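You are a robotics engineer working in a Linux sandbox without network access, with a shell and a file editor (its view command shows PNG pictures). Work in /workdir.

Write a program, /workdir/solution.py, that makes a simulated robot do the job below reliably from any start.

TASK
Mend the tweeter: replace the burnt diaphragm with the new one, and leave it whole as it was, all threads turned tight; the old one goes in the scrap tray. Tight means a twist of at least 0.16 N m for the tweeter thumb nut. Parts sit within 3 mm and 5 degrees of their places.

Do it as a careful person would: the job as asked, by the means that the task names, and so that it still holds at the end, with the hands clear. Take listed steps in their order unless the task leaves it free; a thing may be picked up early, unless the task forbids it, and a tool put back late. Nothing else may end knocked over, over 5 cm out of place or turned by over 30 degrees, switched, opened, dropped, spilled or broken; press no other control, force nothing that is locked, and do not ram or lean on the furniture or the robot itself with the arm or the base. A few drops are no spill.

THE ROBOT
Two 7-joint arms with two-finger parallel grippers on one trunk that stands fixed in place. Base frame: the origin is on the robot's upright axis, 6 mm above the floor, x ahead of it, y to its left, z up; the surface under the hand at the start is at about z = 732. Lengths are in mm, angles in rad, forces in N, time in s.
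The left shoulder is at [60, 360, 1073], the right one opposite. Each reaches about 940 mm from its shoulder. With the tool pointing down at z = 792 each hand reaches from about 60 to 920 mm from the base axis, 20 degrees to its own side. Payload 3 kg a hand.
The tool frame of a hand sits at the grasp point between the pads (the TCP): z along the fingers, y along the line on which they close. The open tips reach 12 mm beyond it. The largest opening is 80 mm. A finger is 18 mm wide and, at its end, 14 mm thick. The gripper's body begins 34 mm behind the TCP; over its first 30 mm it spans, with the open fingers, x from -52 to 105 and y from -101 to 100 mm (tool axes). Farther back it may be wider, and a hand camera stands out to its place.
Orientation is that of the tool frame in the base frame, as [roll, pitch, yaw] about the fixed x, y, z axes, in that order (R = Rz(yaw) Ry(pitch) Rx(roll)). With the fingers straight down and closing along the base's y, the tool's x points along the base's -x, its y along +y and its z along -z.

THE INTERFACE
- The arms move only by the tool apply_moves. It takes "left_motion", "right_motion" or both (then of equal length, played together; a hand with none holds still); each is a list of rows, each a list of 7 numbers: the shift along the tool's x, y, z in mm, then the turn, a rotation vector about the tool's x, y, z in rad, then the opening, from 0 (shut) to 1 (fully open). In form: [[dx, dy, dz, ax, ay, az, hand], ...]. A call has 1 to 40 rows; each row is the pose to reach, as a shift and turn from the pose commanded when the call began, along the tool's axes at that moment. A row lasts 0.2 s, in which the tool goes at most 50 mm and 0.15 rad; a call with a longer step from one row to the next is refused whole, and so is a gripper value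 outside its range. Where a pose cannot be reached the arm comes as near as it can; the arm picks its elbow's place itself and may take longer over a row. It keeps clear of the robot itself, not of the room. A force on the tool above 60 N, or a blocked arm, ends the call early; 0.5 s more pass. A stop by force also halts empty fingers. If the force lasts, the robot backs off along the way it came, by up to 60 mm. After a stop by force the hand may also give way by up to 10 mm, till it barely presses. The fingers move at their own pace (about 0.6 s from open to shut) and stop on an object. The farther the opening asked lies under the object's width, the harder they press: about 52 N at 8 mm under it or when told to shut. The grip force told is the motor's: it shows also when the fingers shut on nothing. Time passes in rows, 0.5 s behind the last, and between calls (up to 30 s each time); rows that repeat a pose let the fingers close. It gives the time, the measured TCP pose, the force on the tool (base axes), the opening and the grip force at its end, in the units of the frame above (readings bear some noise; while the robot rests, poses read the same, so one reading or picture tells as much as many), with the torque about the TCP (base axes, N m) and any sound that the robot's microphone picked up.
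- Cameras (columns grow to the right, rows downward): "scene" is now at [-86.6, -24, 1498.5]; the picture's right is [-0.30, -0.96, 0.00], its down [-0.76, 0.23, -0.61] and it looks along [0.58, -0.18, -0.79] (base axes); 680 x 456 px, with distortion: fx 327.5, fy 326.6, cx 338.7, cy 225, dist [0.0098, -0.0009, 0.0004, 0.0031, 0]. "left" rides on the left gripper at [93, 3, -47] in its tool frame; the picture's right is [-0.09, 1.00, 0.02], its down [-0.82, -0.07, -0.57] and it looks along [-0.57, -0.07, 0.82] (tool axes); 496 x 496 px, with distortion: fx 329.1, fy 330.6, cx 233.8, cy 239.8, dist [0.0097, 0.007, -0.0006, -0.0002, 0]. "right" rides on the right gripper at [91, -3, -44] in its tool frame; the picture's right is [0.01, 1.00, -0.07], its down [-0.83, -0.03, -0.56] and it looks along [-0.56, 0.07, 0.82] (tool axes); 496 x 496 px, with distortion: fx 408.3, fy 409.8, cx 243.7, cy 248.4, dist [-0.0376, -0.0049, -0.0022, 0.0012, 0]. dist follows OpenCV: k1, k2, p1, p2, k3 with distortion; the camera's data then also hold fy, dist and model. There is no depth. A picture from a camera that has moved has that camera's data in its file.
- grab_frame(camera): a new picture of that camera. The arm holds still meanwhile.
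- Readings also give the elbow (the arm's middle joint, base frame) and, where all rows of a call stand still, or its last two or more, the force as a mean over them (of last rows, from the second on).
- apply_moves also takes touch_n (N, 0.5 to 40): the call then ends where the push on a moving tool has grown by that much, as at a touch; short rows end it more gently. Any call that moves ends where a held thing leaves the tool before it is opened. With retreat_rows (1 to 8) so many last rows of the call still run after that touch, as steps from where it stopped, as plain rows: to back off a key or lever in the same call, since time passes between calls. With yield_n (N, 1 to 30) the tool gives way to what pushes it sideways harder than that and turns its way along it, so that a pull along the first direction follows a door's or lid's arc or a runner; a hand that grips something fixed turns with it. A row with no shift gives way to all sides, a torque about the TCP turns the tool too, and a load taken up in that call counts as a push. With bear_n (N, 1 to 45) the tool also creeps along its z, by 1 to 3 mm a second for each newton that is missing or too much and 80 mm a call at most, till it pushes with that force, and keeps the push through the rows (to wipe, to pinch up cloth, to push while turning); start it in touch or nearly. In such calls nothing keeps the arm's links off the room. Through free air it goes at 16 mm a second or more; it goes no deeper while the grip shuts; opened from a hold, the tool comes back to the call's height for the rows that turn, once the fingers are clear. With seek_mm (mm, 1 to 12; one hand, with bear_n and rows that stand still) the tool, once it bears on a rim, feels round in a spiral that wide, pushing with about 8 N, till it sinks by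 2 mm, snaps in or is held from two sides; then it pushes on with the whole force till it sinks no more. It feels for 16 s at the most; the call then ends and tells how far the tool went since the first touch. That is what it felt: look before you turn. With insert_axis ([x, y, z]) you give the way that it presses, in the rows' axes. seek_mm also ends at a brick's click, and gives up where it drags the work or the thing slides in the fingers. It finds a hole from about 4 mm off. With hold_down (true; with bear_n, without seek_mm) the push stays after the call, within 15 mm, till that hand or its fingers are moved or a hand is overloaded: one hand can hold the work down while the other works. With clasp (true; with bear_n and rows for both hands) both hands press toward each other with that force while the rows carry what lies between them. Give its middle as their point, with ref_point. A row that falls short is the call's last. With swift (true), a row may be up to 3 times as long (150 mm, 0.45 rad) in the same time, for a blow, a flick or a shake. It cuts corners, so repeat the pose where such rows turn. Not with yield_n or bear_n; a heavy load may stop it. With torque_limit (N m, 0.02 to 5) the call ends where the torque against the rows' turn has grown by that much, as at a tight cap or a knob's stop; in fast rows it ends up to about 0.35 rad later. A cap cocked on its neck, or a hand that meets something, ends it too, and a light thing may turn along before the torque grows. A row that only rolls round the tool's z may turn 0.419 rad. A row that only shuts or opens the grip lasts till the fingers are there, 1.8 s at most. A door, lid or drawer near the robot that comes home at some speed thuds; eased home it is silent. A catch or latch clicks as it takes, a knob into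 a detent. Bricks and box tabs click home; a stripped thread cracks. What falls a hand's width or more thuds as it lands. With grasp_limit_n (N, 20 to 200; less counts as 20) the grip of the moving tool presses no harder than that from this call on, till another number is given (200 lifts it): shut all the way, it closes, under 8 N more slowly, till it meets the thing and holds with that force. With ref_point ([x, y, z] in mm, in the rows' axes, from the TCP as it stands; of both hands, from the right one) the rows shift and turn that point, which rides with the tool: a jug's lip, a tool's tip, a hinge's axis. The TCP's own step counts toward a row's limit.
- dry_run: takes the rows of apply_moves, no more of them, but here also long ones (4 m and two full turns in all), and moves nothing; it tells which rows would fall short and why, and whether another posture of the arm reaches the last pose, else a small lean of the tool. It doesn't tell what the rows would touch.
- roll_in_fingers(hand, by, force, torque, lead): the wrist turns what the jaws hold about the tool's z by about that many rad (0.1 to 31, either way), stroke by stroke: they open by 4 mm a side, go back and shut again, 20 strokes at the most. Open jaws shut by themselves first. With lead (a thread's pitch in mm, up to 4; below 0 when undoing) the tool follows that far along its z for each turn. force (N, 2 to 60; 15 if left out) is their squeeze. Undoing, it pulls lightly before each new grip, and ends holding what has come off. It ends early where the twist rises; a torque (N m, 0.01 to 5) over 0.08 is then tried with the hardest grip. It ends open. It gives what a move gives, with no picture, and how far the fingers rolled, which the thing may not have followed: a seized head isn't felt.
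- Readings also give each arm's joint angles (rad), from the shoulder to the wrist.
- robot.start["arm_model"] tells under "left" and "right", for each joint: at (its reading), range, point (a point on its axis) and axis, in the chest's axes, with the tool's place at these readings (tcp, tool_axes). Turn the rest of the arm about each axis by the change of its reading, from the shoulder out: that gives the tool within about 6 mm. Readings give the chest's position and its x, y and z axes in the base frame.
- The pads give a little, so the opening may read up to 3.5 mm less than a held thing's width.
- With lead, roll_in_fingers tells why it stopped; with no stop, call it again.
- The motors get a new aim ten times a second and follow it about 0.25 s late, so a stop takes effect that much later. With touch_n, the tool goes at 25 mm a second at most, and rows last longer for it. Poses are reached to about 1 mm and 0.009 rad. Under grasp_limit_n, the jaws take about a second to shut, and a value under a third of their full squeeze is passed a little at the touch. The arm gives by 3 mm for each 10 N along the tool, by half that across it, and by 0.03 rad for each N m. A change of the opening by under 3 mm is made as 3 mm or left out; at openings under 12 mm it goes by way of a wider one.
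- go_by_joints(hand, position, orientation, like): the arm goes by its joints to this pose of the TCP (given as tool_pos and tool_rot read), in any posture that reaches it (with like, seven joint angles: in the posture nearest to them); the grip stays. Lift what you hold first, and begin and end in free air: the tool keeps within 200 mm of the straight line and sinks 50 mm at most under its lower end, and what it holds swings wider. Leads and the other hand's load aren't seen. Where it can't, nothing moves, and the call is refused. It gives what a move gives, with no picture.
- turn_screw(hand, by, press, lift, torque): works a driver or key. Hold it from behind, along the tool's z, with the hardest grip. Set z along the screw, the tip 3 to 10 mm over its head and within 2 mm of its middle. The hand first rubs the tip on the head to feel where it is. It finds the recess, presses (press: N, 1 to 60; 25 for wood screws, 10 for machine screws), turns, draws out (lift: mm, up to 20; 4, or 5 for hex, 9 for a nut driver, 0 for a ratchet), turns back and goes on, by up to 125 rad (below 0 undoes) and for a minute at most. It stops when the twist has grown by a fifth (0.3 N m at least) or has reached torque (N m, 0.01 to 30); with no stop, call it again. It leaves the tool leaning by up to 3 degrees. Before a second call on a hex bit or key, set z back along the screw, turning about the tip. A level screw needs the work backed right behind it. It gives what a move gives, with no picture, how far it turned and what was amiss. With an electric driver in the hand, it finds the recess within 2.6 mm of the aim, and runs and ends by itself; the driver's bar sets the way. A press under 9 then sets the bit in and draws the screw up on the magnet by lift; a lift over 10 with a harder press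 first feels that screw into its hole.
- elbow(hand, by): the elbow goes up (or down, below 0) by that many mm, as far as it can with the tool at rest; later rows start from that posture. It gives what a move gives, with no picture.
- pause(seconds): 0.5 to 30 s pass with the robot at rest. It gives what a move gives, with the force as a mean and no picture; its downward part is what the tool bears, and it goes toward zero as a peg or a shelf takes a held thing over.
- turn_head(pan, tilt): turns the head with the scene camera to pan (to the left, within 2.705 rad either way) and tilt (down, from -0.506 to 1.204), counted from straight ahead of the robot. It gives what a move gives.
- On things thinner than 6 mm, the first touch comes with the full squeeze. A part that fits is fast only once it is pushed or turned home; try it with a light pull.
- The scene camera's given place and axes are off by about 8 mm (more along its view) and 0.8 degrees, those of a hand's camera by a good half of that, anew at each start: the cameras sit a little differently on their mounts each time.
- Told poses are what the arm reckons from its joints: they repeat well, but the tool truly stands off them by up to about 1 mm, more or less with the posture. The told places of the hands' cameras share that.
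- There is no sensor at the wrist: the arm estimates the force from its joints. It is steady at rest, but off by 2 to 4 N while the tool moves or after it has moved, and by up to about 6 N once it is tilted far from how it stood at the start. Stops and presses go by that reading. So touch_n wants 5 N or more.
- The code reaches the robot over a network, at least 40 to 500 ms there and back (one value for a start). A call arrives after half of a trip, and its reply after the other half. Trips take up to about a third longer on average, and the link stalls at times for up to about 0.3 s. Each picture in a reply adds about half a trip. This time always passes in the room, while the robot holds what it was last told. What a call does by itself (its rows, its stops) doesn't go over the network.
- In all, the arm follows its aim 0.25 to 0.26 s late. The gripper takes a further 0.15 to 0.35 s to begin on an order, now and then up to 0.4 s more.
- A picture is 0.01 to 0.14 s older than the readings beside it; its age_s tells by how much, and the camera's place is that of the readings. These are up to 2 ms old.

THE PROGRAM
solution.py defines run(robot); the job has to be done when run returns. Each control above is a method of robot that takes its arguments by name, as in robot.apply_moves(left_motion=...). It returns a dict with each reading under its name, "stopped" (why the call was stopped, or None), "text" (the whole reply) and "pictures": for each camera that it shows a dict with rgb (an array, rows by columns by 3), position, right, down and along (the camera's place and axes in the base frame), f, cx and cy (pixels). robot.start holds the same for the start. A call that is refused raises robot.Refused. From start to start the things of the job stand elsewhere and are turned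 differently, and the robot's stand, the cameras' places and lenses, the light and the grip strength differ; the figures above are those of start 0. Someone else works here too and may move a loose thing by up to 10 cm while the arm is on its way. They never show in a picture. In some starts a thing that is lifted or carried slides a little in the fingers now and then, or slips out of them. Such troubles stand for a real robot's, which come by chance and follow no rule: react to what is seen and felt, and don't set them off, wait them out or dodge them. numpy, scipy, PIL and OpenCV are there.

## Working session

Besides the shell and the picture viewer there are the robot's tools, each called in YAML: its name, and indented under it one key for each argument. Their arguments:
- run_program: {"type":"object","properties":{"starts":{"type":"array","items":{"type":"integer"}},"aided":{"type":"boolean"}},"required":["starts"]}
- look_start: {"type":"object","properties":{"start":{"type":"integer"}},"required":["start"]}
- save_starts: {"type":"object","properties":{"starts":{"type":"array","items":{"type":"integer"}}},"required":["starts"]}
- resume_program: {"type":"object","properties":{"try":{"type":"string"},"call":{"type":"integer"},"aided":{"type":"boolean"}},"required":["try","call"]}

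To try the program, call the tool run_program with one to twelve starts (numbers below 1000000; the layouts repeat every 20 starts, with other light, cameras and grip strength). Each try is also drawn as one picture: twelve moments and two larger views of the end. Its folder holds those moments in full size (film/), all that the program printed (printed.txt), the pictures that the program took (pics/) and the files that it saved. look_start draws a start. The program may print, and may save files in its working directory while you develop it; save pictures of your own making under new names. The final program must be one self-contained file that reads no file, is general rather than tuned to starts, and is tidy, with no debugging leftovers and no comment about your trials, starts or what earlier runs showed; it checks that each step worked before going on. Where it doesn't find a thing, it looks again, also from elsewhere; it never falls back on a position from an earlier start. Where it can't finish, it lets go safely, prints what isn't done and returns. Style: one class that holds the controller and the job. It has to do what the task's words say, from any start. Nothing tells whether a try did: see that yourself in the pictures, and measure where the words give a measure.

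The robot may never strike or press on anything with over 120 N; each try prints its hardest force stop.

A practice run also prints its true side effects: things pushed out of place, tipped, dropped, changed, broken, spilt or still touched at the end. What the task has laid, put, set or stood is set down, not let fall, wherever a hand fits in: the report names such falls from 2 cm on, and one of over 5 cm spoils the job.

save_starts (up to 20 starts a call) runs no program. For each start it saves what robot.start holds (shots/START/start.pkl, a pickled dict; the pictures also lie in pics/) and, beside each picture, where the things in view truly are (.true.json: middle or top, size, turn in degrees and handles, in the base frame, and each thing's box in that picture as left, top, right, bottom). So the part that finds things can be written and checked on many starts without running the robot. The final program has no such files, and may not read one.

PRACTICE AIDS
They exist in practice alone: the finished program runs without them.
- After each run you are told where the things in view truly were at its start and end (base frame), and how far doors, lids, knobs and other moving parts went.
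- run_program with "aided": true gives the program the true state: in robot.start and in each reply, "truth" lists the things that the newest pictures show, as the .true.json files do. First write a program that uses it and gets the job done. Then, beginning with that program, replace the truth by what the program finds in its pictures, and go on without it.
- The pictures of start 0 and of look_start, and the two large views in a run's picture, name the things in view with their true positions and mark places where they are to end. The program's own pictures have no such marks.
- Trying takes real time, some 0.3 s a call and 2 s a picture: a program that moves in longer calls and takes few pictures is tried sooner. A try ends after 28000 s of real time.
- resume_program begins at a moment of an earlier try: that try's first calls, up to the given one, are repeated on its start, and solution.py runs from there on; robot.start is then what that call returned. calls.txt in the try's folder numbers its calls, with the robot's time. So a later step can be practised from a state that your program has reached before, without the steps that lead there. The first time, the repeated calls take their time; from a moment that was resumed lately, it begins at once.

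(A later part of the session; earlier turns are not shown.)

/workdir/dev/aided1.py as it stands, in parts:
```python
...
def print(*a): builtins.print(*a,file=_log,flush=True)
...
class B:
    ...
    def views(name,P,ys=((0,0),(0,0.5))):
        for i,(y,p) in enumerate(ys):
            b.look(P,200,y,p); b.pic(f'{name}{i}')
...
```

View /workdir/pics/a.png

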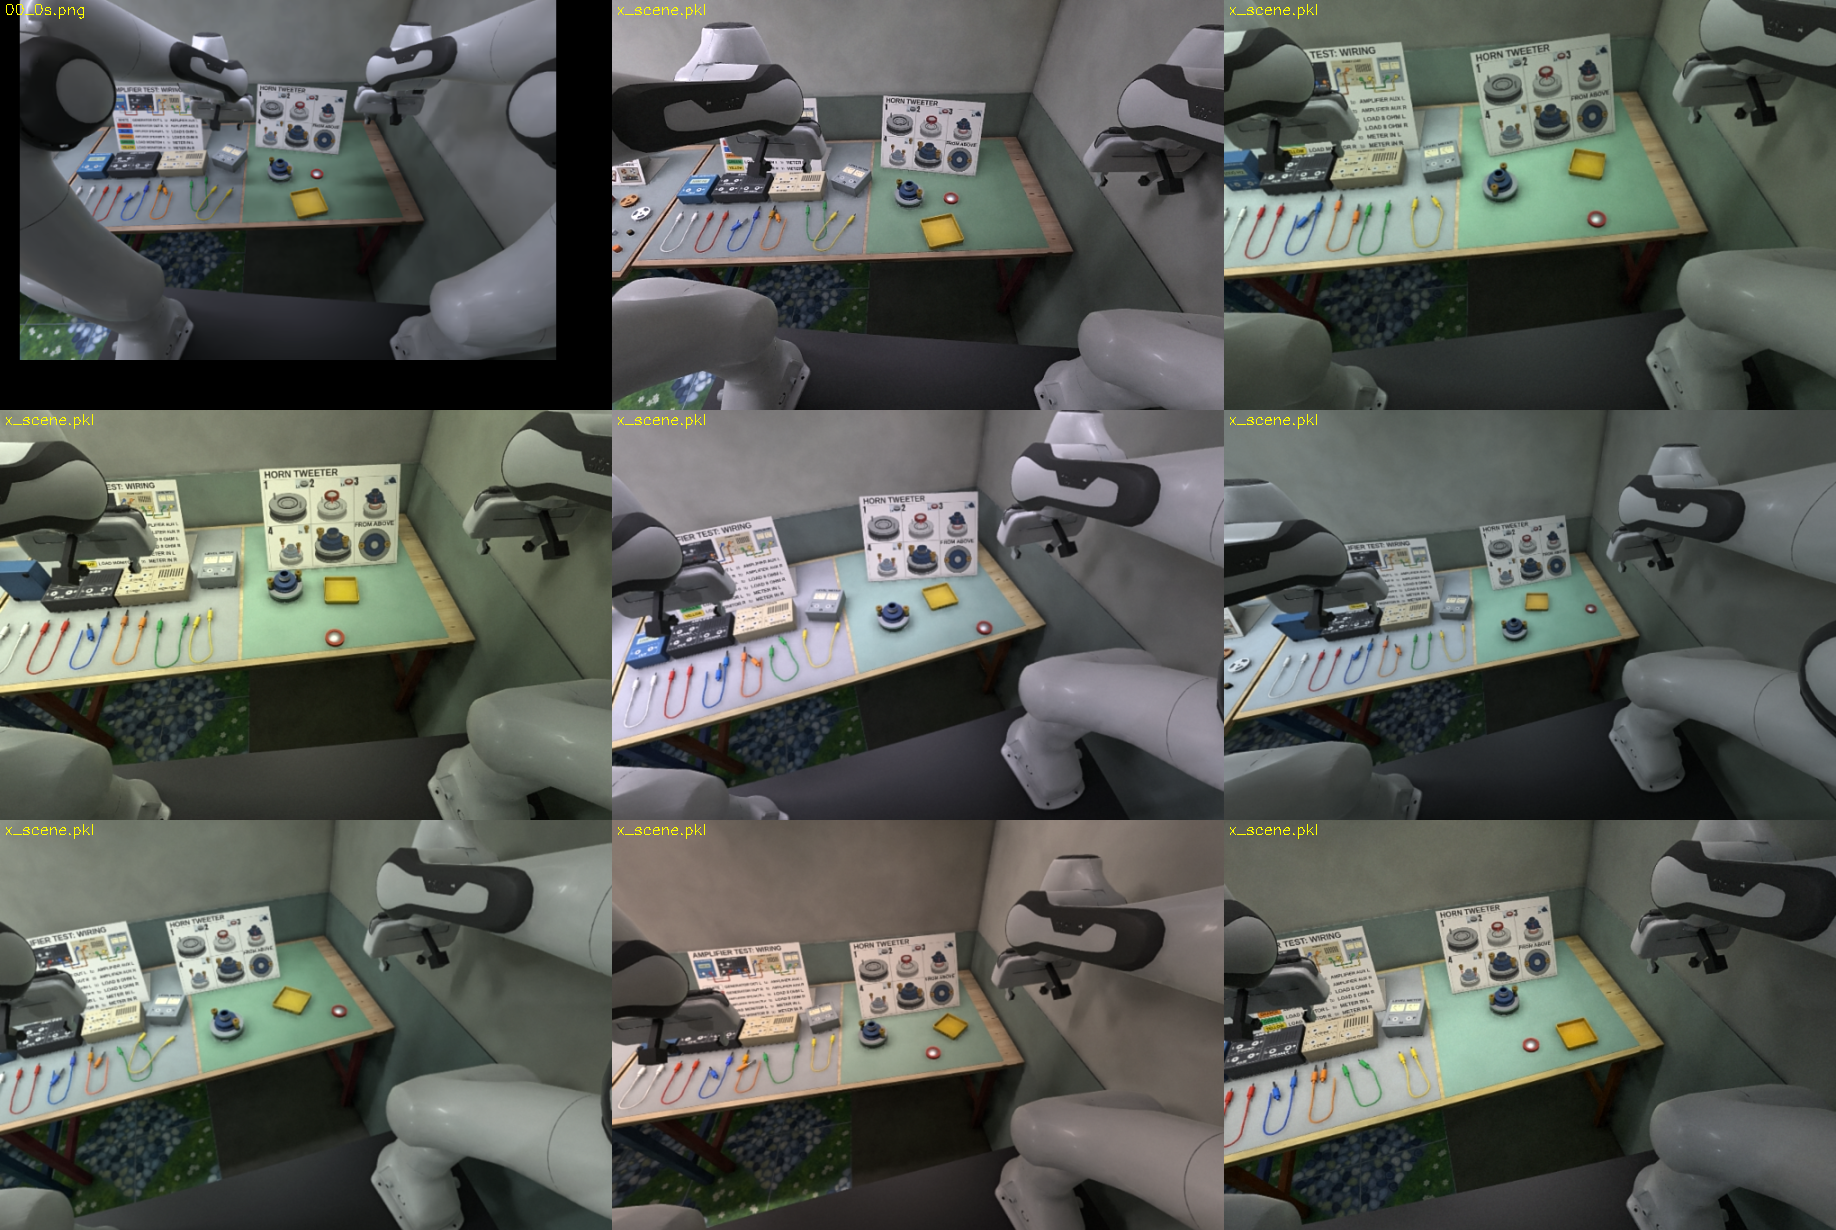

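```bash
mkdir -p /workdir/src; cd /workdir; cat > src/a_head.py <<'EOF'
"""Mend a horn tweeter: undo its two thumb nuts, lift off the throat cover, swap the burnt
diaphragm for the new one, and put everything together again with the nuts tight.

The head camera gives the rough places.  The right hand does the work; its camera is calibrated
on the tweeter and then measures every part before it is taken, in the fingers, and once it is put.
Lengths are in mm and angles in rad; a pose is a 4 x 4 matrix.
"""
from types import SimpleNamespace

import cv2
import numpy as np
from scipy import ndimage
from scipy.spatial.transform import Rotation

EOF
cat > src/b_shapes.py <<'EOF'
# ---------------------------------------------------------------------------- the parts
# Sizes are in hundredths of the magnet's width; the real scale is measured.
PLATE = 32.4        # the magnet's top plate over the bench
STUD_OUT = 41.0     # a stud from the magnet's axis
STUD_TOP = 18.4     # a stud's tip over the plate
EAR = 5.5           # thickness of the cover's ears


def drum(radius, low, high, edges, paint=None, bore=0.0, x=0.0):
    """An upright cylinder.  Its clear edges: t(op), b(ottom), s(ides), h(ole in the top)."""
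    return SimpleNamespace(radius=radius, low=low, high=high, edges=edges, paint=paint, bore=bore, x=x)


SHAPES = {
    "magnet": [drum(50.0, -PLATE, 0.0, "t"), drum(28.3, 0.0, 3.0, "tb"),
               drum(2.7, 0.0, STUD_TOP, "st", x=STUD_OUT), drum(2.7, 0.0, STUD_TOP, "st", x=-STUD_OUT)],
    "cover": [drum(35.5, 0.0, EAR, "tb"), drum(31.5, EAR, 20.0, "ts", "blue"),
              drum(8.6, 0.0, EAR, "tbh", "blue", 3.6, STUD_OUT), drum(8.6, 0.0, EAR, "tbh", "blue", 3.6, -STUD_OUT),
              drum(16.3, 20.0, 42.0, "th", "blue", 11.3)],
    "nut": [drum(6.4, 0.0, 17.3, "bs", "brass"), drum(9.85, 17.3, 27.3, "tbsh", "brass", 2.9)],
    "diaphragm": [drum(24.5, 0.0, 12.0, "tbsh", "red", 17.0)],
}

EOF
cat > src/c_vision.py <<'EOF'

# ---------------------------------------------------------------------------- poses
def pose(x=0.0, y=0.0, z=0.0, yaw=0.0, pitch=0.0, roll=0.0):
    out = np.eye(4)
    out[:3, :3] = Rotation.from_euler("xyz", [roll, pitch, yaw]).as_matrix()
    out[:3, 3] = x, y, z
    return out


def carried(by, points):
    """The points of a frame, seen from outside of it."""
    return np.asarray(points, float) @ by[:3, :3].T + by[:3, 3]


def heading(of):
    return np.arctan2(of[1, 0], of[0, 0])


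def wrapped(angle, period=2 * np.pi):
    return (angle + period / 2) % period - period / 2


def spokes(count):
    angles = (np.arange(count) + 0.5) * 2 * np.pi / count
    return np.stack([np.cos(angles), np.sin(angles), 0 * angles], axis=1)


# ---------------------------------------------------------------------------- pictures
def ramp(values, low, high):
    return np.clip((values - low) / (high - low), 0, 1)


def make_view(picture, mount=np.eye(4)):
    """A picture with its lens, its camera's pose (corrected by mount) and its maps of colour."""
    u, _, vt = np.linalg.svd(np.array([picture["right"], picture["down"], picture["along"]], float).T)
    told = np.eye(4)
    told[:3, :3], told[:3, 3] = u @ vt, picture["position"]
    rgb = np.asarray(picture["rgb"], np.float32)
    logs = np.log(cv2.GaussianBlur(rgb, (0, 0), 0.8) + 6)
    red, blue = logs[..., 0] - logs[..., 1], logs[..., 2] - logs[..., 1]
    paints = {"blue": ramp(blue - red, 0.25, 0.45) * ramp(blue, 0.06, 0.18),
              "brass": ramp(-blue, 0.4, 0.65) * ramp(red, -0.2, -0.08) * ramp(-red, -0.7, -0.5),
              "red": ramp(red, 0.4, 0.65) * ramp(blue + red, 0.0, 0.2)}
    return SimpleNamespace(
        told=told, camera=told @ mount, logs=logs, paints=paints,
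        tone=cv2.GaussianBlur(16 * np.sqrt(rgb + 4), (0, 0), 0.7),
        focal=np.array([picture["f"], picture.get("fy", picture["f"])]),
        centre=np.array([picture["cx"], picture["cy"]]), dist=np.array(picture.get("dist", np.zeros(5)), float),
        clear=np.pad(np.ones((rgb.shape[0] - 6, rgb.shape[1] - 6), np.float32), 3))


def project(view, points, camera=None):
    camera = view.camera if camera is None else camera
    local = (np.asarray(points, float) - camera[:3, 3]) @ camera[:3, :3]
    depth = np.maximum(local[..., 2], 1.0)
    x, y = local[..., 0] / depth, local[..., 1] / depth
    r2 = np.minimum(x * x + y * y, 2.5)
    k1, k2, p1, p2, k3 = view.dist
    radial = 1 + r2 * (k1 + r2 * (k2 + r2 * k3)) + 2 * np.clip(p1 * y + p2 * x, -0.1, 0.1)
    return np.stack([x * radial + p2 * r2, y * radial + p1 * r2], axis=-1) * view.focal + view.centre


def sample(image, pixels):
    """The image at these pixels, zero outside of it."""
    flat = np.clip(pixels.reshape(-1, 2), -9, 9999).astype(np.float32)
    table = np.pad(flat, ((0, 1024 - len(flat) % 1024), (0, 0))).reshape(-1, 1024, 2)
    values = cv2.remap(image, table, None, cv2.INTER_LINEAR)
    return values.reshape(-1, *image.shape[2:])[:len(flat)].reshape(*pixels.shape[:-1], *image.shape[2:])


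def mask_fingers(view, tool, gap):
    """Strike the pixels that the fingers cover from a hand camera's view."""
    for side in (-1, 1):
        for rings in (((11, 0, 15), (-10, 0, 18)), ((-10, 0, 18), (-28, 4, 30))):
            corners = [(x, side * (gap / 2 + y), z) for z, *ys in rings for y in ys for x in (-11, 11)]
            hull = cv2.convexHull(project(view, carried(tool, corners)).astype(np.int32))
            cv2.fillConvexPoly(view.clear, hull, 0)
            cv2.polylines(view.clear, [hull], True, 0, 7)


# ---------------------------------------------------------------------------- fitting shapes
# A scene is a list of (name of a shape, its pose).
def unhidden(points, eye, scene, scale):
    """Which of the points no drum of the scene hides from the eye."""
    seen = np.ones(len(points), bool)
    for name, at in scene:
        back = np.linalg.inv(at)
        start = carried(back, points) / scale
        way = carried(back, eye) / scale - start
        way /= np.linalg.norm(way, axis=1, keepdims=True)
        level = way[:, 0] ** 2 + way[:, 1] ** 2 + 1e-12
        for part in SHAPES[name]:
            off = start[:, :2] - [part.x, 0]
            middle = -(off * way[:, :2]).sum(axis=1) / level
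            half = np.sqrt(np.maximum(middle ** 2 - ((off ** 2).sum(axis=1) - part.radius ** 2) / level, 0))
            ends = (np.array([[part.low], [part.high]]) - start[:, 2]) / (way[:, 2] + 1e-12)
            enter = np.maximum(np.maximum(middle - half, ends.min(axis=0)), 0)
            seen &= np.minimum(middle + half, ends.max(axis=0)) - enter < 0.7
    return seen


def outline(view, scene, index, scale):
    """Points on the visible edges of one shape (in its own frame), and the edges' normals in the picture."""
    name, at = scene[index]
    eye = carried(np.linalg.inv(at), view.camera[:3, 3]) / scale
    points, tangents = [], []
    for part in SHAPES[name]:
        for mark, radius, z in (("t", part.radius, part.high), ("b", part.radius, part.low), ("h", part.bore, part.high)):
            if mark in part.edges:
                rays = spokes(int(10 + 2 * radius))
                points.append(rays * radius + [part.x, 0, z])
                tangents.append(np.cross([0, 0, 1], rays))
        away = np.hypot(eye[0] - part.x, eye[1])
        if "s" in part.edges and away > 1.3 * part.radius:
            heights = np.arange(part.low + 1, part.high - 0.5, 1.3)[:, None] * [0, 0, 1]
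            for side in (-1, 1):
                angle = np.arctan2(eye[1], eye[0] - part.x) + side * np.arccos(part.radius / away)
                points.append(heights + [part.x + part.radius * np.cos(angle), part.radius * np.sin(angle), 0])
                tangents.append(0 * heights + [0, 0, 1])
    points, tangents = np.vstack(points), np.vstack(tangents)
    world = carried(at, points * scale)
    along = project(view, carried(at, (points + 0.1 * tangents) * scale)) - project(view, world)
    normals = along[:, ::-1] * [1, -1] / (np.linalg.norm(along, axis=1, keepdims=True) + 1e-9)
    seen = unhidden(world, view.camera[:3, 3], scene, scale)
    return points[seen], normals[seen]


def nearest_edges(view, pixels, normals, reach):
    """For each pixel the distance along its normal to the likeliest edge, and how sure that edge is."""
    steps = np.arange(-reach - 1, reach + 1.01, 0.5)
    line = pixels[:, None] + steps[:, None] * normals[:, None]
    aside = (normals[:, ::-1] * [1, -1])[:, None]
    tones = sum(sample(view.tone, line + shift * aside) for shift in (-1, 0, 1)) / 3
    slope = np.linalg.norm(tones[:, 2:] - tones[:, :-2], axis=2)
    before, here, after = slope[:, :-2], slope[:, 1:-1], slope[:, 2:]
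    merit = np.sqrt(here) * (here >= before) * (here > after) * np.exp(-0.7 * (steps[2:-2] / reach) ** 2)
    best = np.arange(len(pixels)), merit.argmax(axis=1)
    a, b, c = before[best], here[best], after[best]
    distance = steps[2:-2][best[1]] + 0.25 * np.clip((c - a) / np.maximum(2 * b - a - c, 1e-6), -1, 1)
    return distance, ramp(b, 2.5, 9.0) * (merit[best] > 0)


def fit(views, build, start, spread, reaches=(5, 3, 2, 2)):
    """Adjust the numbers of build(numbers) -> (scene, scale, mount) till the edges lie on those in the views.

    spread tells how far each number may be off.  Gives the numbers and, for each shape, the share
    of its edges that was found.
    """
    start, spread = np.array(start, float), np.array(spread, float)
    numbers = start.copy()

    def misses(values):
        scene, scale, mount = build(values)
        return np.concatenate([
            ((project(view, carried(scene[index][1], points * scale), view.told @ mount) - goals) * normals).sum(axis=1)
            for view, index, points, goals, normals, _ in pairs])

    for reach in reaches:
        scene, scale, mount = build(numbers)
        pairs = []
        for view in views:
            view.camera = view.told @ mount
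            for index, (_, at) in enumerate(scene):
                points, normals = outline(view, scene, index, scale)
                pixels = project(view, carried(at, points * scale))
                shown = sample(view.clear, pixels) > 0.99
                points, normals, pixels = points[shown], normals[shown], pixels[shown]
                distance, sure = nearest_edges(view, pixels, normals, reach)
                pairs.append((view, index, points, pixels + distance[:, None] * normals, normals, sure))
        sure = np.concatenate([pair[5] for pair in pairs])
        for _ in range(3):
            miss = misses(numbers)
            slopes = np.stack([(misses(numbers + step) - miss) / 1e-3 for step in np.diag(spread) * 1e-3], axis=1)
            weighted = slopes.T * sure / (1 + (miss / (0.25 * reach)) ** 2) / 2
            numbers -= spread * np.linalg.solve(weighted @ slopes + np.eye(len(start)),
                                                weighted @ miss + (numbers - start) / spread)
    hit = (np.abs(misses(numbers)) < 1.2) & (sure > 0.05)
    owner = np.concatenate([np.full(len(pair[5]), pair[1]) for pair in pairs])
    return numbers, np.array([hit[owner == index].sum() / max((owner == index).sum(), 20) for index in range(len(scene))])

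EOF
cat > dev/lib.py <<'EOF'
import pickle,glob,sys,os,time
from PIL import Image
for f in sorted(glob.glob('/workdir/src/[a-d]_*.py')): exec(open(f).read())
np.set_printoptions(precision=2, suppress=True, linewidth=200)
def load(f,mount=np.eye(4)):
    d=pickle.load(open(f,'rb')); v=make_view(d['pic'],mount); v.rgb=np.ascontiguousarray(d['pic']['rgb']); v.truth=d.get('truth'); r=d['read']
    v.tool=pose(*r['right_tool_pos'],*r['right_tool_rot'][::-1]); v.gap=r['right_finger_gap']; v.d=d
    if v.rgb.shape[1]<600: mask_fingers(v,v.tool,v.gap)
    return v
def draw(v,scene,scale,S=600,full=False):
    U=[project(v,carried(at,outline(v,scene,i,scale)[0]*scale)) for i,(n,at) in enumerate(scene)]
    A=np.vstack(U); c=(A.min(0)+A.max(0))/2; h=(A.max(0)-A.min(0)).max()/2+10; box=(c[0]-h,c[1]-h,2*h)
    if full: box=(0,0,496)
    k=S/box[2]; M=np.array([[k,0,-box[0]*k],[0,k,-box[1]*k]])
    im=cv2.warpAffine(v.rgb,M,(S,S),flags=cv2.INTER_CUBIC); im=(255*(im/255.)**0.65).astype(np.uint8)
    cl=cv2.warpAffine(v.clear,M,(S,S)); im[(cl>.3)&(cl<.7)]=(0,255,255)
    for q in A: cv2.circle(im,(int((q[0]-box[0])*k*16),int((q[1]-box[1])*k*16)),12,(255,0,255),-1,cv2.LINE_AA,4)
    return im
def sheet(ims,cols,f='/workdir/pics/a.png'):
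    ims=list(ims)
    while len(ims)%cols: ims.append(ims[0]*0)
    Image.fromarray(np.vstack([np.hstack(ims[i:i+cols]) for i in range(0,len(ims),cols)])).save(f)
def tw(n):
    m=pose(*n[:4]); return [('magnet',m),('cover',m@pose(n[5],n[6])),('nut',m@pose(STUD_OUT,0,EAR+n[7])),('nut',m@pose(-STUD_OUT,0,EAR+n[8]))],n[4],pose(*n[9:15])
def calib(V):
    t=V[0].truth['horn tweeter magnet'][0]; k=t['size'][0]/100
    n0=np.r_[t['centre'][:2],t['centre'][2]+7*k,np.radians(t['yaw']),k,0,0,.5,.5,np.zeros(6)]
    sp=[10,10,10,.1,.05,.4,.4,1.5,1.5,4,4,4,.008,.008,.008]
    n,q=fit(V,tw,n0,sp,(14,14,10,10,7,5,3,2,2)); return n0,n,q
EOF
cat > dev/t1.py <<'EOF'
from lib import *
ims=[]; cal={}
for r in sorted(glob.glob('../runs/00[89]_*')):
    V=[load(f) for f in sorted(glob.glob(r+'/x_tw?.pkl'))]
    t=time.time(); n0,n,q=calib(V); cal[r]=n
    print(r[-7:],(n-n0)[:5]*[1,1,1,57,100],n[5:9],n[9:]*[1,1,1,1e3,1e3,1e3],q,round(time.time()-t,1))
    if r[-2:] in('42','50'): ims+=[draw(v,*tw(n)[:2]) for v in V[:3]]
sheet(ims,3); pickle.dump(cal,open('cal.pkl','wb'))
EOF
cd dev; python3 t1.py
```

```text
_start0 [  0.58  -0.03   3.1   -0.38 -13.44] [-0.03 -0.03  0.72 -5.18] [ 4.13 -0.84 24.8   1.93 -2.32 -5.86] [0.97 0.82 0.94 0.39] 0.4
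_start5 [ 0.5   1.22  0.72  0.46 -4.69] [-0.   -0.02  0.02  0.25] [ 4.54  2.    7.66  5.32  0.93 -3.07] [0.97 0.84 0.95 0.94] 0.4
start41 [ -0.32   0.54 -20.21  -0.87   1.26] [ 0.26  0.35 -0.02 -0.72] [-1.5  -8.87  8.    6.17  1.87 32.47] [0.53 0.46 0.42 0.41] 0.6
start42 [ 0.36 -0.81  2.49 -0.63 -5.43] [-0.08 -0.07  3.3   5.85] [  2.61   2.31   6.     0.21   8.4  -21.35] [0.85 0.77 0.35 0.36] 0.6
start47 [-0.38 -0.24  0.65  0.07 -3.92] [-0.    0.06 -8.44  0.22] [ 2.57 -5.84  5.09  2.02 10.59 -4.11] [0.89 0.86 0.49 0.96] 0.6
start48 [  0.14  -0.66   2.43  -0.13 -12.81] [-0.03 -0.04  0.1   0.5 ] [ -3.12  -1.24  29.3    1.81 -11.1   -1.75] [0.92 0.82 0.95 0.94] 0.6
start49 [  0.62  -0.29   2.94   0.04 -11.88] [ 0.01 -0.01  1.05  0.14] [ 2.22  0.67 25.39 -5.54  4.06 -7.12] [0.83 0.76 0.87 0.87] 0.6
start50 [  0.24  -0.67   3.15  -0.21 -16.04] [-0.02 -0.07  0.01  0.91] [ -0.4   -0.94  22.21  -1.54  -4.08 -22.15] [0.82 0.73 0.86 0.88] 0.6
start51 [  0.04  -0.36   2.47   0.01 -12.91] [-0.   -0.06  0.07  0.14] [ 3.43  0.38 20.08  1.94 -0.56 -8.6 ] [0.87 0.82 0.93 0.91] 0.7
start53 [-0.24  0.35  0.97  0.31 -4.53] [-0.03  0.01 -6.3  -7.06] [-3.19 -5.63  3.57  5.31 -0.65 -1.78] [0.88 0.81 0.46 0.49] 0.6
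start55 [  1.22  -1.57   3.86   0.1  -16.8 ] [ 0.02 -0.07  1.27  0.29] [ 2.34 -2.25 24.69 -3.01 -2.04 -6.79] [0.91 0.82 0.91 0.95] 0.6
start56 [ 0.76 -0.97 -0.92 -2.23 -6.38] [0.52 0.41 4.4  3.69] [ -3.79  -1.77  13.17  32.28  41.01 -19.08] [0.56 0.43 0.39 0.51] 0.6
start57 [-0.2   0.61  0.7   0.14 -2.81] [-0.06  0.02 -6.42  0.1 ] [ 7.19 -1.81 -0.93 -4.87 -1.78 -0.76] [0.93 0.87 0.43 0.97] 0.6
start59 [ 1.25 -0.21  2.09  0.31 -9.96] [-0.02 -0.07  0.08  1.26] [ -0.83   1.02  17.34 -11.86   1.31   3.44] [0.81 0.75 0.81 0.77] 0.6
```

View /workdir/pics/a.png

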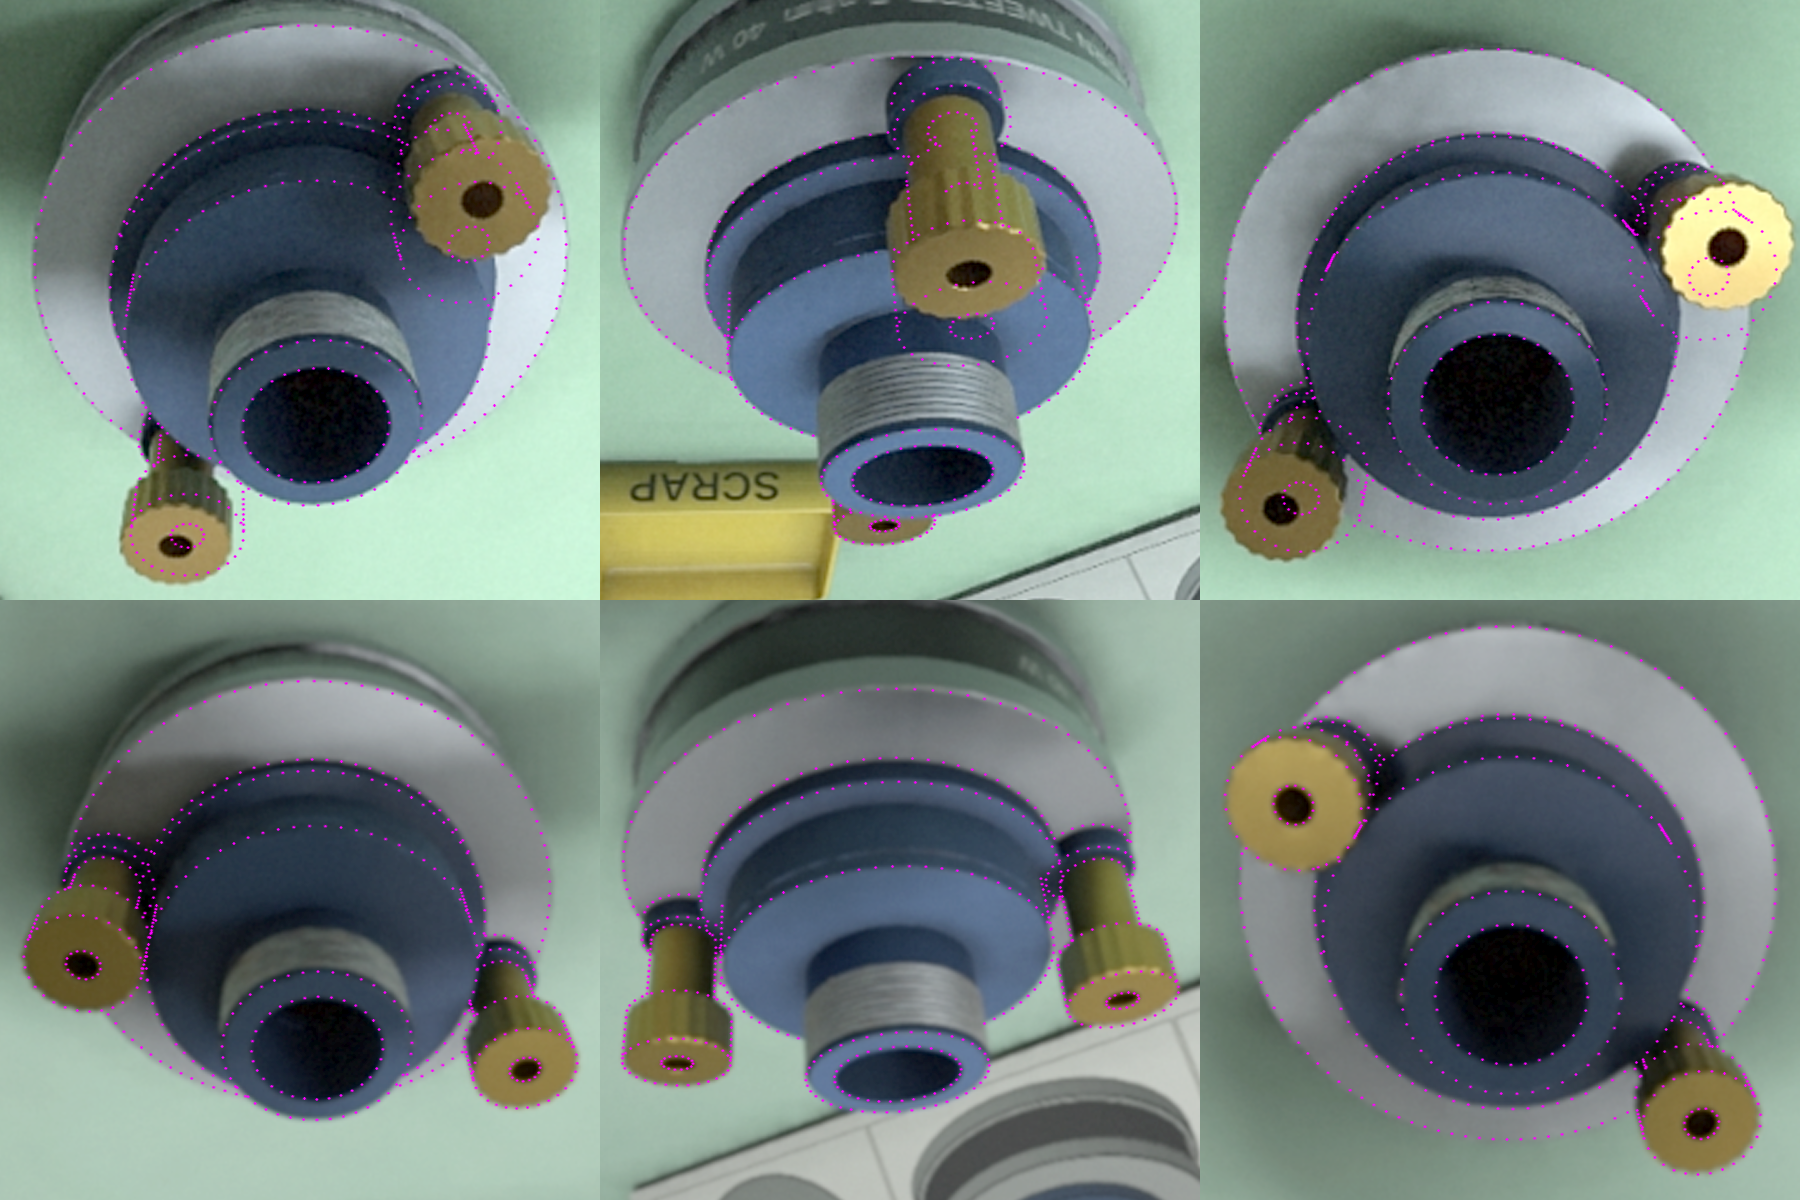

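```bash
cd /workdir && ls . src dev runs && cat src/a_head.py src/b_shapes.py src/c_vision.py
```

```text
.:
dev
pics
runs
shots
solution.py
src
start0

dev:
aided1.py
base.py
cal.pkl
g1.py
geo.py
lib.py
mont.py
sl.sh
t1.py

runs:
002_start0
004_start0
005_start0
006_start0
006_start2
006_start5
007_start2
007_start5
008_start0
008_start5
009_start41
009_start42
009_start47
009_start48
009_start49
009_start50
009_start51
009_start53
009_start55
009_start56
009_start57
009_start59

src:
a_head.py
b_shapes.py
c_vision.py
"""Mend a horn tweeter: undo its two thumb nuts, lift off the throat cover, swap the burnt
diaphragm for the new one, and put everything together again with the nuts tight.

The head camera gives the rough places.  The right hand does the work; its camera is calibrated
on the tweeter and then measures every part before it is taken, in the fingers, and once it is put.
Lengths are in mm and angles in rad; a pose is a 4 x 4 matrix.
"""
from types import SimpleNamespace

import cv2
import numpy as np
from scipy import ndimage
from scipy.spatial.transform import Rotation

# ---------------------------------------------------------------------------- the parts
# Sizes are in hundredths of the magnet's width; the real scale is measured.
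PLATE = 32.4        # the magnet's top plate over the bench
STUD_OUT = 41.0     # a stud from the magnet's axis
STUD_TOP = 18.4     # a stud's tip over the plate
EAR = 5.5           # thickness of the cover's ears


def drum(radius, low, high, edges, paint=None, bore=0.0, x=0.0):
    """An upright cylinder.  Its clear edges: t(op), b(ottom), s(ides), h(ole in the top)."""
    return SimpleNamespace(radius=radius, low=low, high=high, edges=edges, paint=paint, bore=bore, x=x)


SHAPES = {
    "magnet": [drum(50.0, -PLATE, 0.0, "t"), drum(28.3, 0.0, 3.0, "tb"),
               drum(2.7, 0.0, STUD_TOP, "st", x=STUD_OUT), drum(2.7, 0.0, STUD_TOP, "st", x=-STUD_OUT)],
    "cover": [drum(35.5, 0.0, EAR, "tb"), drum(31.5, EAR, 20.0, "ts", "blue"),
              drum(8.6, 0.0, EAR, "tbh", "blue", 3.6, STUD_OUT), drum(8.6, 0.0, EAR, "tbh", "blue", 3.6, -STUD_OUT),
              drum(16.3, 20.0, 42.0, "th", "blue", 11.3)],
    "nut": [drum(6.4, 0.0, 17.3, "bs", "brass"), drum(9.85, 17.3, 27.3, "tbsh", "brass", 2.9)],
    "diaphragm": [drum(24.5, 0.0, 12.0, "tbsh", "red", 17.0)],
}


# ---------------------------------------------------------------------------- poses
def pose(x=0.0, y=0.0, z=0.0, yaw=0.0, pitch=0.0, roll=0.0):
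    out = np.eye(4)
    out[:3, :3] = Rotation.from_euler("xyz", [roll, pitch, yaw]).as_matrix()
    out[:3, 3] = x, y, z
    return out


def carried(by, points):
    """The points of a frame, seen from outside of it."""
    return np.asarray(points, float) @ by[:3, :3].T + by[:3, 3]


def heading(of):
    return np.arctan2(of[1, 0], of[0, 0])


def wrapped(angle, period=2 * np.pi):
    return (angle + period / 2) % period - period / 2


def spokes(count):
    angles = (np.arange(count) + 0.5) * 2 * np.pi / count
    return np.stack([np.cos(angles), np.sin(angles), 0 * angles], axis=1)


# ---------------------------------------------------------------------------- pictures
def ramp(values, low, high):
    return np.clip((values - low) / (high - low), 0, 1)


def make_view(picture, mount=np.eye(4)):
    """A picture with its lens, its camera's pose (corrected by mount) and its maps of colour."""
    u, _, vt = np.linalg.svd(np.array([picture["right"], picture["down"], picture["along"]], float).T)
    told = np.eye(4)
    told[:3, :3], told[:3, 3] = u @ vt, picture["position"]
    rgb = np.asarray(picture["rgb"], np.float32)
    logs = np.log(cv2.GaussianBlur(rgb, (0, 0), 0.8) + 6)
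    red, blue = logs[..., 0] - logs[..., 1], logs[..., 2] - logs[..., 1]
    paints = {"blue": ramp(blue - red, 0.25, 0.45) * ramp(blue, 0.06, 0.18),
              "brass": ramp(-blue, 0.4, 0.65) * ramp(red, -0.2, -0.08) * ramp(-red, -0.7, -0.5),
              "red": ramp(red, 0.4, 0.65) * ramp(blue + red, 0.0, 0.2)}
    return SimpleNamespace(
        told=told, camera=told @ mount, logs=logs, paints=paints,
        tone=cv2.GaussianBlur(16 * np.sqrt(rgb + 4), (0, 0), 0.7),
        focal=np.array([picture["f"], picture.get("fy", picture["f"])]),
        centre=np.array([picture["cx"], picture["cy"]]), dist=np.array(picture.get("dist", np.zeros(5)), float),
        clear=np.pad(np.ones((rgb.shape[0] - 6, rgb.shape[1] - 6), np.float32), 3))


def project(view, points, camera=None):
    camera = view.camera if camera is None else camera
    local = (np.asarray(points, float) - camera[:3, 3]) @ camera[:3, :3]
    depth = np.maximum(local[..., 2], 1.0)
    x, y = local[..., 0] / depth, local[..., 1] / depth
    r2 = np.minimum(x * x + y * y, 2.5)
    k1, k2, p1, p2, k3 = view.dist
    radial = 1 + r2 * (k1 + r2 * (k2 + r2 * k3)) + 2 * np.clip(p1 * y + p2 * x, -0.1, 0.1)
    return np.stack([x * radial + p2 * r2, y * radial + p1 * r2], axis=-1) * view.focal + view.centre


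def sample(image, pixels):
    """The image at these pixels, zero outside of it."""
    flat = np.clip(pixels.reshape(-1, 2), -9, 9999).astype(np.float32)
    table = np.pad(flat, ((0, 1024 - len(flat) % 1024), (0, 0))).reshape(-1, 1024, 2)
    values = cv2.remap(image, table, None, cv2.INTER_LINEAR)
    return values.reshape(-1, *image.shape[2:])[:len(flat)].reshape(*pixels.shape[:-1], *image.shape[2:])


def mask_fingers(view, tool, gap):
    """Strike the pixels that the fingers cover from a hand camera's view."""
    for side in (-1, 1):
        for rings in (((11, 0, 15), (-10, 0, 18)), ((-10, 0, 18), (-28, 4, 30))):
            corners = [(x, side * (gap / 2 + y), z) for z, *ys in rings for y in ys for x in (-11, 11)]
            hull = cv2.convexHull(project(view, carried(tool, corners)).astype(np.int32))
            cv2.fillConvexPoly(view.clear, hull, 0)
            cv2.polylines(view.clear, [hull], True, 0, 7)


# ---------------------------------------------------------------------------- fitting shapes
# A scene is a list of (name of a shape, its pose).
def unhidden(points, eye, scene, scale):
    """Which of the points no drum of the scene hides from the eye."""
    seen = np.ones(len(points), bool)
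    for name, at in scene:
        back = np.linalg.inv(at)
        start = carried(back, points) / scale
        way = carried(back, eye) / scale - start
        way /= np.linalg.norm(way, axis=1, keepdims=True)
        level = way[:, 0] ** 2 + way[:, 1] ** 2 + 1e-12
        for part in SHAPES[name]:
            off = start[:, :2] - [part.x, 0]
            middle = -(off * way[:, :2]).sum(axis=1) / level
            half = np.sqrt(np.maximum(middle ** 2 - ((off ** 2).sum(axis=1) - part.radius ** 2) / level, 0))
            ends = (np.array([[part.low], [part.high]]) - start[:, 2]) / (way[:, 2] + 1e-12)
            enter = np.maximum(np.maximum(middle - half, ends.min(axis=0)), 0)
            seen &= np.minimum(middle + half, ends.max(axis=0)) - enter < 0.7
    return seen


def outline(view, scene, index, scale):
    """Points on the visible edges of one shape (in its own frame), and the edges' normals in the picture."""
    name, at = scene[index]
    eye = carried(np.linalg.inv(at), view.camera[:3, 3]) / scale
    points, tangents = [], []
    for part in SHAPES[name]:
        for mark, radius, z in (("t", part.radius, part.high), ("b", part.radius, part.low), ("h", part.bore, part.high)):
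            if mark in part.edges:
                rays = spokes(int(10 + 2 * radius))
                points.append(rays * radius + [part.x, 0, z])
                tangents.append(np.cross([0, 0, 1], rays))
        away = np.hypot(eye[0] - part.x, eye[1])
        if "s" in part.edges and away > 1.3 * part.radius:
            heights = np.arange(part.low + 1, part.high - 0.5, 1.3)[:, None] * [0, 0, 1]
            for side in (-1, 1):
                angle = np.arctan2(eye[1], eye[0] - part.x) + side * np.arccos(part.radius / away)
                points.append(heights + [part.x + part.radius * np.cos(angle), part.radius * np.sin(angle), 0])
                tangents.append(0 * heights + [0, 0, 1])
    points, tangents = np.vstack(points), np.vstack(tangents)
    world = carried(at, points * scale)
    along = project(view, carried(at, (points + 0.1 * tangents) * scale)) - project(view, world)
    normals = along[:, ::-1] * [1, -1] / (np.linalg.norm(along, axis=1, keepdims=True) + 1e-9)
    seen = unhidden(world, view.camera[:3, 3], scene, scale)
    return points[seen], normals[seen]


def nearest_edges(view, pixels, normals, reach):
    """For each pixel the distance along its normal to the likeliest edge, and how sure that edge is."""
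    steps = np.arange(-reach - 1, reach + 1.01, 0.5)
    line = pixels[:, None] + steps[:, None] * normals[:, None]
    aside = (normals[:, ::-1] * [1, -1])[:, None]
    tones = sum(sample(view.tone, line + shift * aside) for shift in (-1, 0, 1)) / 3
    slope = np.linalg.norm(tones[:, 2:] - tones[:, :-2], axis=2)
    before, here, after = slope[:, :-2], slope[:, 1:-1], slope[:, 2:]
    merit = np.sqrt(here) * (here >= before) * (here > after) * np.exp(-0.7 * (steps[2:-2] / reach) ** 2)
    best = np.arange(len(pixels)), merit.argmax(axis=1)
    a, b, c = before[best], here[best], after[best]
    distance = steps[2:-2][best[1]] + 0.25 * np.clip((c - a) / np.maximum(2 * b - a - c, 1e-6), -1, 1)
    return distance, ramp(b, 2.5, 9.0) * (merit[best] > 0)


def fit(views, build, start, spread, reaches=(5, 3, 2, 2)):
    """Adjust the numbers of build(numbers) -> (scene, scale, mount) till the edges lie on those in the views.

    spread tells how far each number may be off.  Gives the numbers and, for each shape, the share
    of its edges that was found.
    """
    start, spread = np.array(start, float), np.array(spread, float)
    numbers = start.copy()

    def misses(values):
        scene, scale, mount = build(values)
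        return np.concatenate([
            ((project(view, carried(scene[index][1], points * scale), view.told @ mount) - goals) * normals).sum(axis=1)
            for view, index, points, goals, normals, _ in pairs])

    for reach in reaches:
        scene, scale, mount = build(numbers)
        pairs = []
        for view in views:
            view.camera = view.told @ mount
            for index, (_, at) in enumerate(scene):
                points, normals = outline(view, scene, index, scale)
                pixels = project(view, carried(at, points * scale))
                shown = sample(view.clear, pixels) > 0.99
                points, normals, pixels = points[shown], normals[shown], pixels[shown]
                distance, sure = nearest_edges(view, pixels, normals, reach)
                pairs.append((view, index, points, pixels + distance[:, None] * normals, normals, sure))
        sure = np.concatenate([pair[5] for pair in pairs])
        for _ in range(3):
            miss = misses(numbers)
            slopes = np.stack([(misses(numbers + step) - miss) / 1e-3 for step in np.diag(spread) * 1e-3], axis=1)
            weighted = slopes.T * sure / (1 + (miss / (0.25 * reach)) ** 2) / 2
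            numbers -= spread * np.linalg.solve(weighted @ slopes + np.eye(len(start)),
                                                weighted @ miss + (numbers - start) / spread)
    hit = (np.abs(misses(numbers)) < 1.2) & (sure > 0.05)
    owner = np.concatenate([np.full(len(pair[5]), pair[1]) for pair in pairs])
    return numbers, np.array([hit[owner == index].sum() / max((owner == index).sum(), 20) for index in range(len(scene))])
```

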